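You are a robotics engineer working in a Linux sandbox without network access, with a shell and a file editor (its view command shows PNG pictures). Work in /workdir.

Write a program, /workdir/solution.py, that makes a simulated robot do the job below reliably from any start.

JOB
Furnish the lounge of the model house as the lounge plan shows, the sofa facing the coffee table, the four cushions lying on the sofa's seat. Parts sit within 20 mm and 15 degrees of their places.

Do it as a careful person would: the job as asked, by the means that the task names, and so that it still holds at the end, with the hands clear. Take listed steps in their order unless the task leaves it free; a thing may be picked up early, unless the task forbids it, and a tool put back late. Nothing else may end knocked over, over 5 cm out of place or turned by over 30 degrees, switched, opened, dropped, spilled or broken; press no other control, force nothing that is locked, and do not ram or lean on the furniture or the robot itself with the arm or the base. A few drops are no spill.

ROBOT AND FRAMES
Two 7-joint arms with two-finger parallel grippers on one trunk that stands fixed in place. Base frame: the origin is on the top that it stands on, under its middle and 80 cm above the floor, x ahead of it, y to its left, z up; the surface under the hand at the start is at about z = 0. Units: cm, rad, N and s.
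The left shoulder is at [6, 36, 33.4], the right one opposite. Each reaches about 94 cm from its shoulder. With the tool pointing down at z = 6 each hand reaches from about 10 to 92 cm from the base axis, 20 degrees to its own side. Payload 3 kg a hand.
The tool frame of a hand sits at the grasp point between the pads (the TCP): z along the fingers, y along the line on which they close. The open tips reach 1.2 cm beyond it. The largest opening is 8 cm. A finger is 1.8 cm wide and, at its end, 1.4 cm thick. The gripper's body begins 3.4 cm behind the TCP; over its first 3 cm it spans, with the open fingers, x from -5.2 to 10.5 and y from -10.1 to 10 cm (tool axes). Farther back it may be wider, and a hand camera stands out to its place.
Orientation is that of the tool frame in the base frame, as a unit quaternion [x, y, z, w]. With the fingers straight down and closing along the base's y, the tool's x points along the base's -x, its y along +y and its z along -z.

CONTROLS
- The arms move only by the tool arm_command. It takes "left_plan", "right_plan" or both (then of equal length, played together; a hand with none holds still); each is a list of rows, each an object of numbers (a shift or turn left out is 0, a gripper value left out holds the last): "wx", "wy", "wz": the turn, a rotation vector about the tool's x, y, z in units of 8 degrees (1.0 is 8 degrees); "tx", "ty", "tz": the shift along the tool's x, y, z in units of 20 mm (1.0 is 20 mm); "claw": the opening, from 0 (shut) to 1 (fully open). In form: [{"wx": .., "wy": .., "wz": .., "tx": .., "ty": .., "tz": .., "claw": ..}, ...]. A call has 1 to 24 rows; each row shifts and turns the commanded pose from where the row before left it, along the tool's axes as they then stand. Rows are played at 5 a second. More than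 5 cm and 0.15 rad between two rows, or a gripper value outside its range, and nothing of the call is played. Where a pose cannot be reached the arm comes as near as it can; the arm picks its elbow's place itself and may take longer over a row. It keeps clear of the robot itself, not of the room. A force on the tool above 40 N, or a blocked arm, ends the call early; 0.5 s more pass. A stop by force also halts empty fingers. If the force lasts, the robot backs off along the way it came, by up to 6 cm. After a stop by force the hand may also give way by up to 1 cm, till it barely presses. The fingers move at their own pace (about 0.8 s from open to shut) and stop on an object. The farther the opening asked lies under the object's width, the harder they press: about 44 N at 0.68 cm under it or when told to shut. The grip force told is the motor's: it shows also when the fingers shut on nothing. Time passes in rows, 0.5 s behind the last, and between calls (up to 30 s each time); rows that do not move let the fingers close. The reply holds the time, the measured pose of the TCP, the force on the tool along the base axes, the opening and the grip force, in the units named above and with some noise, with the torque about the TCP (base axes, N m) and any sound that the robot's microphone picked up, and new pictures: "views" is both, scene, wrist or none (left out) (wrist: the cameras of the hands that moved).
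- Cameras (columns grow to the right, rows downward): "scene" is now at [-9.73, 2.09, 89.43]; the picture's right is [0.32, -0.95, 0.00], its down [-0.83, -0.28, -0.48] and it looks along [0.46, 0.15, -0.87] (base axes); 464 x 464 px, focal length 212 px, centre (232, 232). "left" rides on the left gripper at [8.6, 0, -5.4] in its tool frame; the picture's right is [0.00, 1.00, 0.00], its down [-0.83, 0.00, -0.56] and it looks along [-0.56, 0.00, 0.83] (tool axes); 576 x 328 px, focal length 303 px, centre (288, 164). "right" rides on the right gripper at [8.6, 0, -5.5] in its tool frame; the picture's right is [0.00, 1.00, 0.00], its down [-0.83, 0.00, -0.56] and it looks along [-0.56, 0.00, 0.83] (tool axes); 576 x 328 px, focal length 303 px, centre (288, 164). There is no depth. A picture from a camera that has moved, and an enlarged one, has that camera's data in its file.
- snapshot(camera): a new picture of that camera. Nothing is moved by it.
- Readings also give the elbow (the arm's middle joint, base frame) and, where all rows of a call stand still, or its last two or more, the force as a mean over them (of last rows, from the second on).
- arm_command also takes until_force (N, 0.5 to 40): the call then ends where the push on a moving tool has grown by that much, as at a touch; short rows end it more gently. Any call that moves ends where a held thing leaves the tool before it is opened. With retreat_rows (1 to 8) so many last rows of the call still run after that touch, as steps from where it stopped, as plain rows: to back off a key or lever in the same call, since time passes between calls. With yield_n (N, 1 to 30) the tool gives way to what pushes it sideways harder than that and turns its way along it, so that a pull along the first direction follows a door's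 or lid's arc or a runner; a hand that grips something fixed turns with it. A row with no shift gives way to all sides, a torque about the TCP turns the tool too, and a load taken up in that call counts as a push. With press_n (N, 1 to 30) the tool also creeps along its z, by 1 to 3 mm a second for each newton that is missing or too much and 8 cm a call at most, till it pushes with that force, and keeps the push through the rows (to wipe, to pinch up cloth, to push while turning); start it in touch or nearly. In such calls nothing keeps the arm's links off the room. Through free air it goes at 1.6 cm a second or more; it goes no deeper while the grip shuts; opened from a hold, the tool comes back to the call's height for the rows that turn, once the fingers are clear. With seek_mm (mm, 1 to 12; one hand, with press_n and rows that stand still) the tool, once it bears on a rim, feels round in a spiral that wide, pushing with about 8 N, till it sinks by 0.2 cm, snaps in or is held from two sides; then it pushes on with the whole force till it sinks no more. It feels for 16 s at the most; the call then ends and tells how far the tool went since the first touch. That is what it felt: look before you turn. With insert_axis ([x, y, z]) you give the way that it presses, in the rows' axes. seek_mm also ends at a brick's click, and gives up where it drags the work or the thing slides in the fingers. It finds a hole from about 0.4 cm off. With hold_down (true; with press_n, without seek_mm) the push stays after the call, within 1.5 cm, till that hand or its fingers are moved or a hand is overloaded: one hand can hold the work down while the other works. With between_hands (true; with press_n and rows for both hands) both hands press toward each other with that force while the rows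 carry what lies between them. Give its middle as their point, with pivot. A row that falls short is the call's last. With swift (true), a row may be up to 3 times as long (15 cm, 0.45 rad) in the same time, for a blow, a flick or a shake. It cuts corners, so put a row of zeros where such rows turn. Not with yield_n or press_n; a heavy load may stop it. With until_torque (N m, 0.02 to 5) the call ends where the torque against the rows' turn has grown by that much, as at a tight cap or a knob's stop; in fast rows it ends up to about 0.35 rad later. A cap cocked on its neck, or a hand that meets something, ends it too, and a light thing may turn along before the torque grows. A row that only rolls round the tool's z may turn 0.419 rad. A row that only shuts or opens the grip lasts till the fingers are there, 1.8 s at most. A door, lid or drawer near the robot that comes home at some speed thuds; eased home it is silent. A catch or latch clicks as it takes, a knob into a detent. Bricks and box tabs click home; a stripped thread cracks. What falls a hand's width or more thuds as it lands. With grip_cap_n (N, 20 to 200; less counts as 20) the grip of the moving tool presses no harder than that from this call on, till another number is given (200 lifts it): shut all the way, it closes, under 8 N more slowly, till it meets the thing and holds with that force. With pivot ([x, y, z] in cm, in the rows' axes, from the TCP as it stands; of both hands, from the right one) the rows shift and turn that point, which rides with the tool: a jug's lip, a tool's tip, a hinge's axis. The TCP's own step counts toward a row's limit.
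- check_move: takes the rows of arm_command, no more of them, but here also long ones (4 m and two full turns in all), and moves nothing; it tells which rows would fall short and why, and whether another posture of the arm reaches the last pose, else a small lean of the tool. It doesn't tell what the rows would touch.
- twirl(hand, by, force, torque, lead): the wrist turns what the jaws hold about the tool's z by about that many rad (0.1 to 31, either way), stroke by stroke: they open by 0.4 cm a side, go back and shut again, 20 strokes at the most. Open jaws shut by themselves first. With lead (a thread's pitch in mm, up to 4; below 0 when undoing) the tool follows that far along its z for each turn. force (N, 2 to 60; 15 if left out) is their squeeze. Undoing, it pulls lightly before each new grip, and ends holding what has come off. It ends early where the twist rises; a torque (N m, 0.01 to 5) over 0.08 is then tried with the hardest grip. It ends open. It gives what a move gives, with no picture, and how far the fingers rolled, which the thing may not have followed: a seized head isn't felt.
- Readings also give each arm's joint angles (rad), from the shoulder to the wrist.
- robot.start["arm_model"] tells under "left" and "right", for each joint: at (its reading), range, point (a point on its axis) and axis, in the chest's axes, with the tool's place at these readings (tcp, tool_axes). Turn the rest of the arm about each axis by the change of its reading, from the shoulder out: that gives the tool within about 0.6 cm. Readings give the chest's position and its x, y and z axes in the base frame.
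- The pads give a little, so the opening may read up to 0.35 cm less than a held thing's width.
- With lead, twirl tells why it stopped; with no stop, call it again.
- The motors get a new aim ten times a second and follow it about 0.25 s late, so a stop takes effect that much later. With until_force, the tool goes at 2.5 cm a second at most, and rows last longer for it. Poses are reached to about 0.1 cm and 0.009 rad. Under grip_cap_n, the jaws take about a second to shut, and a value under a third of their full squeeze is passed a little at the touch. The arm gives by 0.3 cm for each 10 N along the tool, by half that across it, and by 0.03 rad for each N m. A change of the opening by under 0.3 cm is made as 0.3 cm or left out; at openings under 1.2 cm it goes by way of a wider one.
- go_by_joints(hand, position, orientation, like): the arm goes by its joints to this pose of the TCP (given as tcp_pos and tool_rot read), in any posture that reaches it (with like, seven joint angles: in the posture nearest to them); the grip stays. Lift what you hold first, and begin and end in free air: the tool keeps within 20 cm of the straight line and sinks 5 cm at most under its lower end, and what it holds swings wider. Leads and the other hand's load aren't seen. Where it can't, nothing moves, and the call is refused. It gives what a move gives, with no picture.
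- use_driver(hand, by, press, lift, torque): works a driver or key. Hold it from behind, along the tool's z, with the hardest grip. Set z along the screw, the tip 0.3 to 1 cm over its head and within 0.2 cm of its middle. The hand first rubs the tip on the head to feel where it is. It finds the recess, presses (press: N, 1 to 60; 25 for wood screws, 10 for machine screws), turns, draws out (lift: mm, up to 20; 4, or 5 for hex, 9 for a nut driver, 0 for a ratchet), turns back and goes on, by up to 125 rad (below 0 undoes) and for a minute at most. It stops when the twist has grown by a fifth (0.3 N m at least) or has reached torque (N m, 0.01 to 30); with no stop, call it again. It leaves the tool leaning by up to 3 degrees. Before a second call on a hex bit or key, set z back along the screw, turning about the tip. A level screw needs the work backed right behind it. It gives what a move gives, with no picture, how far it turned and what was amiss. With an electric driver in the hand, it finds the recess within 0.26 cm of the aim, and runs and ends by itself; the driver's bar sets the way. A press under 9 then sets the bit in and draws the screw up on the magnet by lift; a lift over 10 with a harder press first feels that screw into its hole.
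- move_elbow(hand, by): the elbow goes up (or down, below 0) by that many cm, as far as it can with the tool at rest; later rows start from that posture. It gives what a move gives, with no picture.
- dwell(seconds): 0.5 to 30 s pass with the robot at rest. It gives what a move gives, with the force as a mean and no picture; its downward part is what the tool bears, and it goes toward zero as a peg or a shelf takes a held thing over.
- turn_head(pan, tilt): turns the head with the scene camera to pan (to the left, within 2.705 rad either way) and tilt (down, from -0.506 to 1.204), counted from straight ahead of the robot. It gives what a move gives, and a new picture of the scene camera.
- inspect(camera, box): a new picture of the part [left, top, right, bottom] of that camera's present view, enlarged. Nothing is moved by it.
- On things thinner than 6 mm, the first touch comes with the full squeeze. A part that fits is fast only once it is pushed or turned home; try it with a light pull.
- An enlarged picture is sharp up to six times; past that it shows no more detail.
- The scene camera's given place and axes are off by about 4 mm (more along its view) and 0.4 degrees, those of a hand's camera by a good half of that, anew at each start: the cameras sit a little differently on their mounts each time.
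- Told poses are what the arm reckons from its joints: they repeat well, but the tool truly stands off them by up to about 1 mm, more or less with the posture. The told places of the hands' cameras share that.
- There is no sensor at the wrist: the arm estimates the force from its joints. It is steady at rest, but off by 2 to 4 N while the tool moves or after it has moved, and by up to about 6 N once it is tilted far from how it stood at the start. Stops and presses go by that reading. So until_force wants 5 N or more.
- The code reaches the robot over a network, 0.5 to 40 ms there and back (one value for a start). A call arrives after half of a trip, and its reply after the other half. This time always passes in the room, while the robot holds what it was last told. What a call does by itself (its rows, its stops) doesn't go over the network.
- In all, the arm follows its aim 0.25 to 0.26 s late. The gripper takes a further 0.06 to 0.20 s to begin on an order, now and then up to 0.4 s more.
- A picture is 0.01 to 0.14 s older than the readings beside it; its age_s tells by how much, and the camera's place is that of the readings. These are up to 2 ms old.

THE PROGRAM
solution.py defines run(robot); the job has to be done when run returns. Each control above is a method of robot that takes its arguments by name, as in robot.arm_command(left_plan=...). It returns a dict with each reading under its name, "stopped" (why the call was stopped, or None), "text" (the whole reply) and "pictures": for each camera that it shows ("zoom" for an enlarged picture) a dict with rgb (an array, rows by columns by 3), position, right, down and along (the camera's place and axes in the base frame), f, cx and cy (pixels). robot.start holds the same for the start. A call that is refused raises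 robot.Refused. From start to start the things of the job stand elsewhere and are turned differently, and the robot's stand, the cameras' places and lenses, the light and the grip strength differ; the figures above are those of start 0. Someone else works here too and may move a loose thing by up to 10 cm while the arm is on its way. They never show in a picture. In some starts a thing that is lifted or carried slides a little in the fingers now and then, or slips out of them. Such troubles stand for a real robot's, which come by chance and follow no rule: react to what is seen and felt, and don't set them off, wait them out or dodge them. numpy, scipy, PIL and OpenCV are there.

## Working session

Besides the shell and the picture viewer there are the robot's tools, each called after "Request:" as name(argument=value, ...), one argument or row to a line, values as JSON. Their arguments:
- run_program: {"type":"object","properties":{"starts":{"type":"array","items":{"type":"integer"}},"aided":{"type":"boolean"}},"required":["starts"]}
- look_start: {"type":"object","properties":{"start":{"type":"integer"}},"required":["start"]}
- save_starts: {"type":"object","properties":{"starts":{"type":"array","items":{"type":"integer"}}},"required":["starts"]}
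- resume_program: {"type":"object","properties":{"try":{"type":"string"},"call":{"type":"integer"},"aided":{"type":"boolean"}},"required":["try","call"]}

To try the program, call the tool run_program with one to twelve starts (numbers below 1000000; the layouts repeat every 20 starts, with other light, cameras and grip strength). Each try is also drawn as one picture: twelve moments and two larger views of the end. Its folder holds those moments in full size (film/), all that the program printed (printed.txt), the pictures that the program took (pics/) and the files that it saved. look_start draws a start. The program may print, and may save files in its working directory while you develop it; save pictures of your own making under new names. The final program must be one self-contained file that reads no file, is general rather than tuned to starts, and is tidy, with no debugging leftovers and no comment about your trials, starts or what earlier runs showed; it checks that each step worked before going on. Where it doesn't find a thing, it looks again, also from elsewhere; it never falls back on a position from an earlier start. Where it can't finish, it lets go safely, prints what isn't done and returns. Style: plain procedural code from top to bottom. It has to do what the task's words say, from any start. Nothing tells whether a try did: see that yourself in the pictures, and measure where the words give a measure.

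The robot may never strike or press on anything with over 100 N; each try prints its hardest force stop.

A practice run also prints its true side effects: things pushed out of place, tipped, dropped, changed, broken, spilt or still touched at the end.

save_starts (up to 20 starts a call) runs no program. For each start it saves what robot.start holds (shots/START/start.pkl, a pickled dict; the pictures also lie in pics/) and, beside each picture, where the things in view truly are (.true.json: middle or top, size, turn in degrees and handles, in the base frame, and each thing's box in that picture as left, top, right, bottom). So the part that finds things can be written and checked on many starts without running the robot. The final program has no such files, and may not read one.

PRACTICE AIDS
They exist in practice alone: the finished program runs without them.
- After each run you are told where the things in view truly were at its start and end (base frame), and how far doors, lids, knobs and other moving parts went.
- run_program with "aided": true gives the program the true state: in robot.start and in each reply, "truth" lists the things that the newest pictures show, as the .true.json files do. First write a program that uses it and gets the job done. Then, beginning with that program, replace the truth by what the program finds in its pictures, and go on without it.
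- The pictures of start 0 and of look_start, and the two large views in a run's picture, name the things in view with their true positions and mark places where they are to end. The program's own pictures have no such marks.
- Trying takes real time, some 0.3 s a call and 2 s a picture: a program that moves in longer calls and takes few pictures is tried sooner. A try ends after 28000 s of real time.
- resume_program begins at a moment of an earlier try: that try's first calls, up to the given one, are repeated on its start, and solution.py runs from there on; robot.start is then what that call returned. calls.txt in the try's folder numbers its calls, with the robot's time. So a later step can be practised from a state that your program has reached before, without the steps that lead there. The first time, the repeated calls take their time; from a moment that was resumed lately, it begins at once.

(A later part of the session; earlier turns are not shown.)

View /workdir/v/a.png

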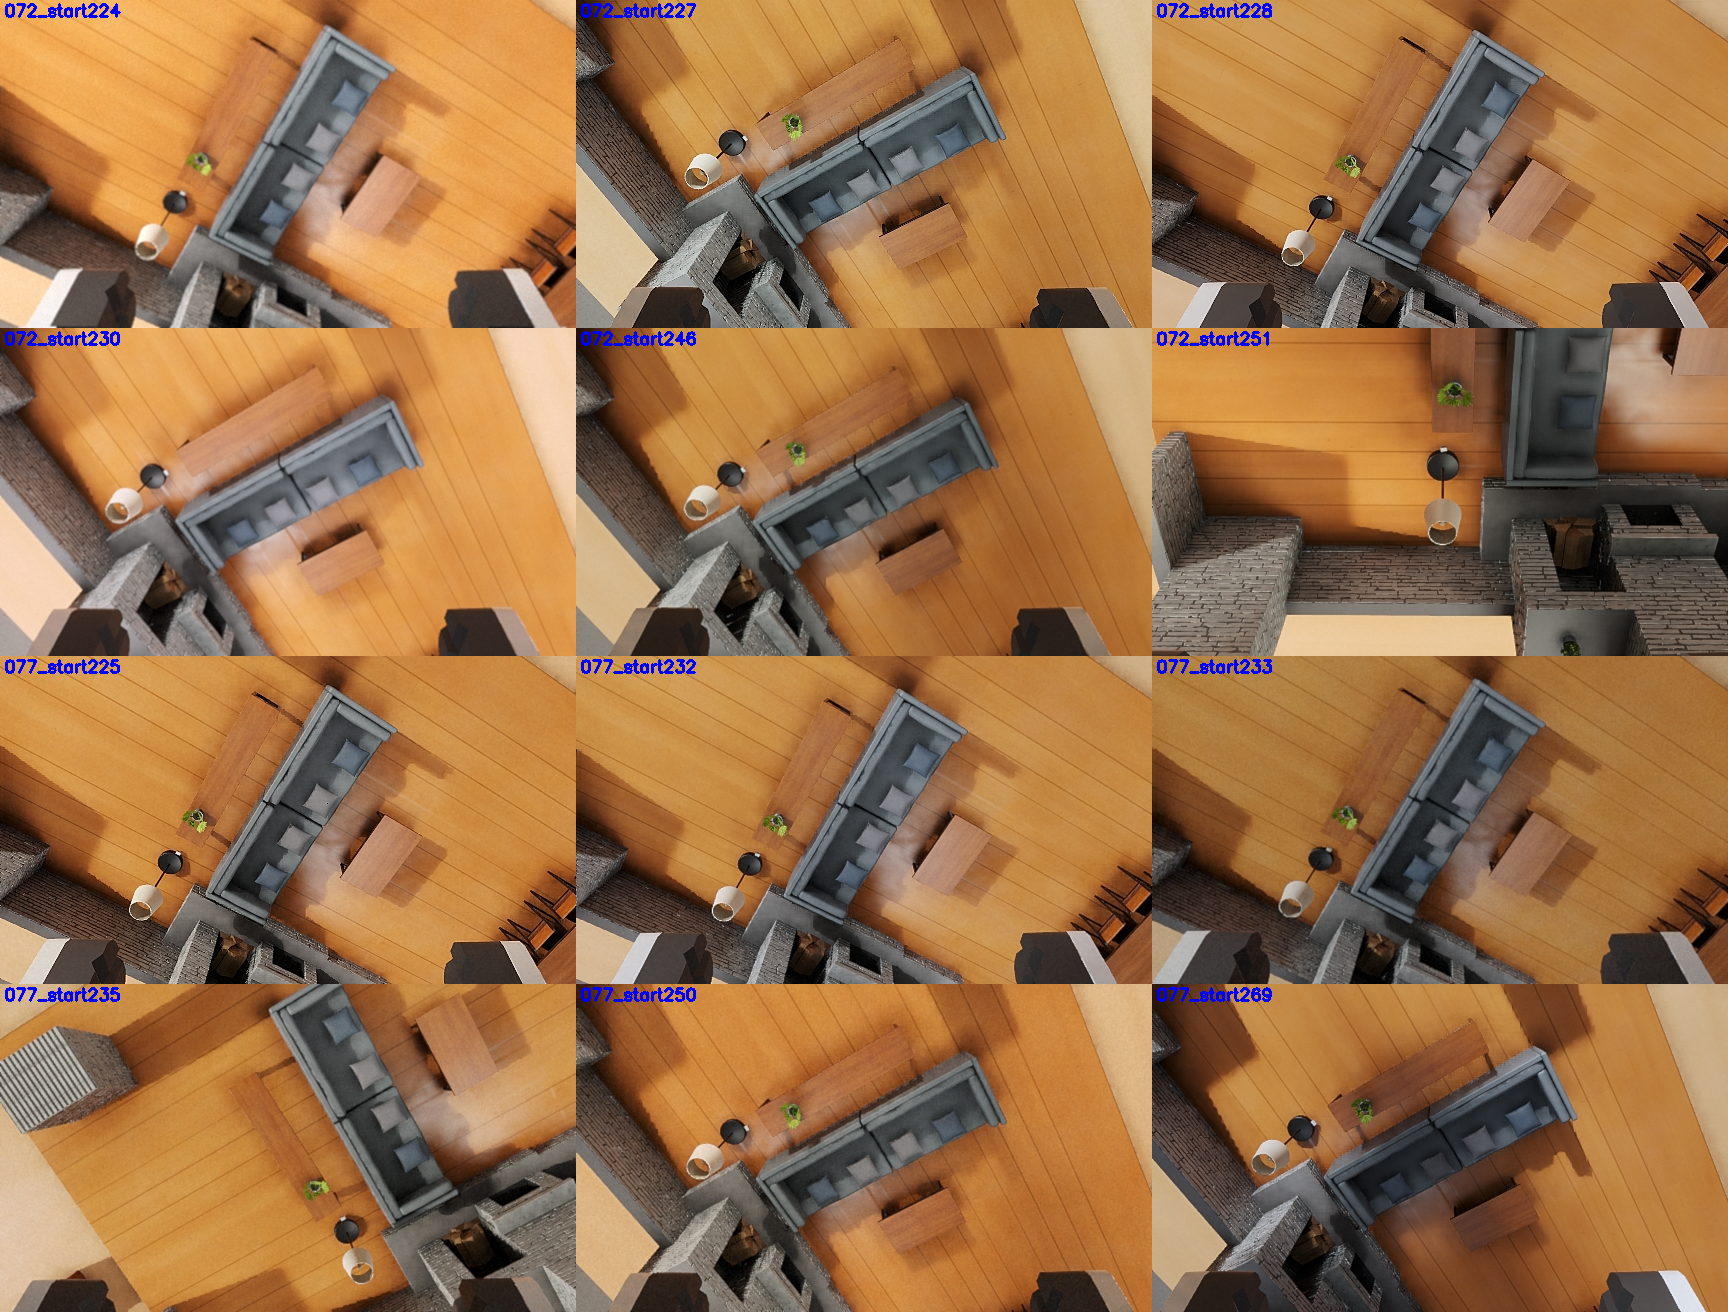

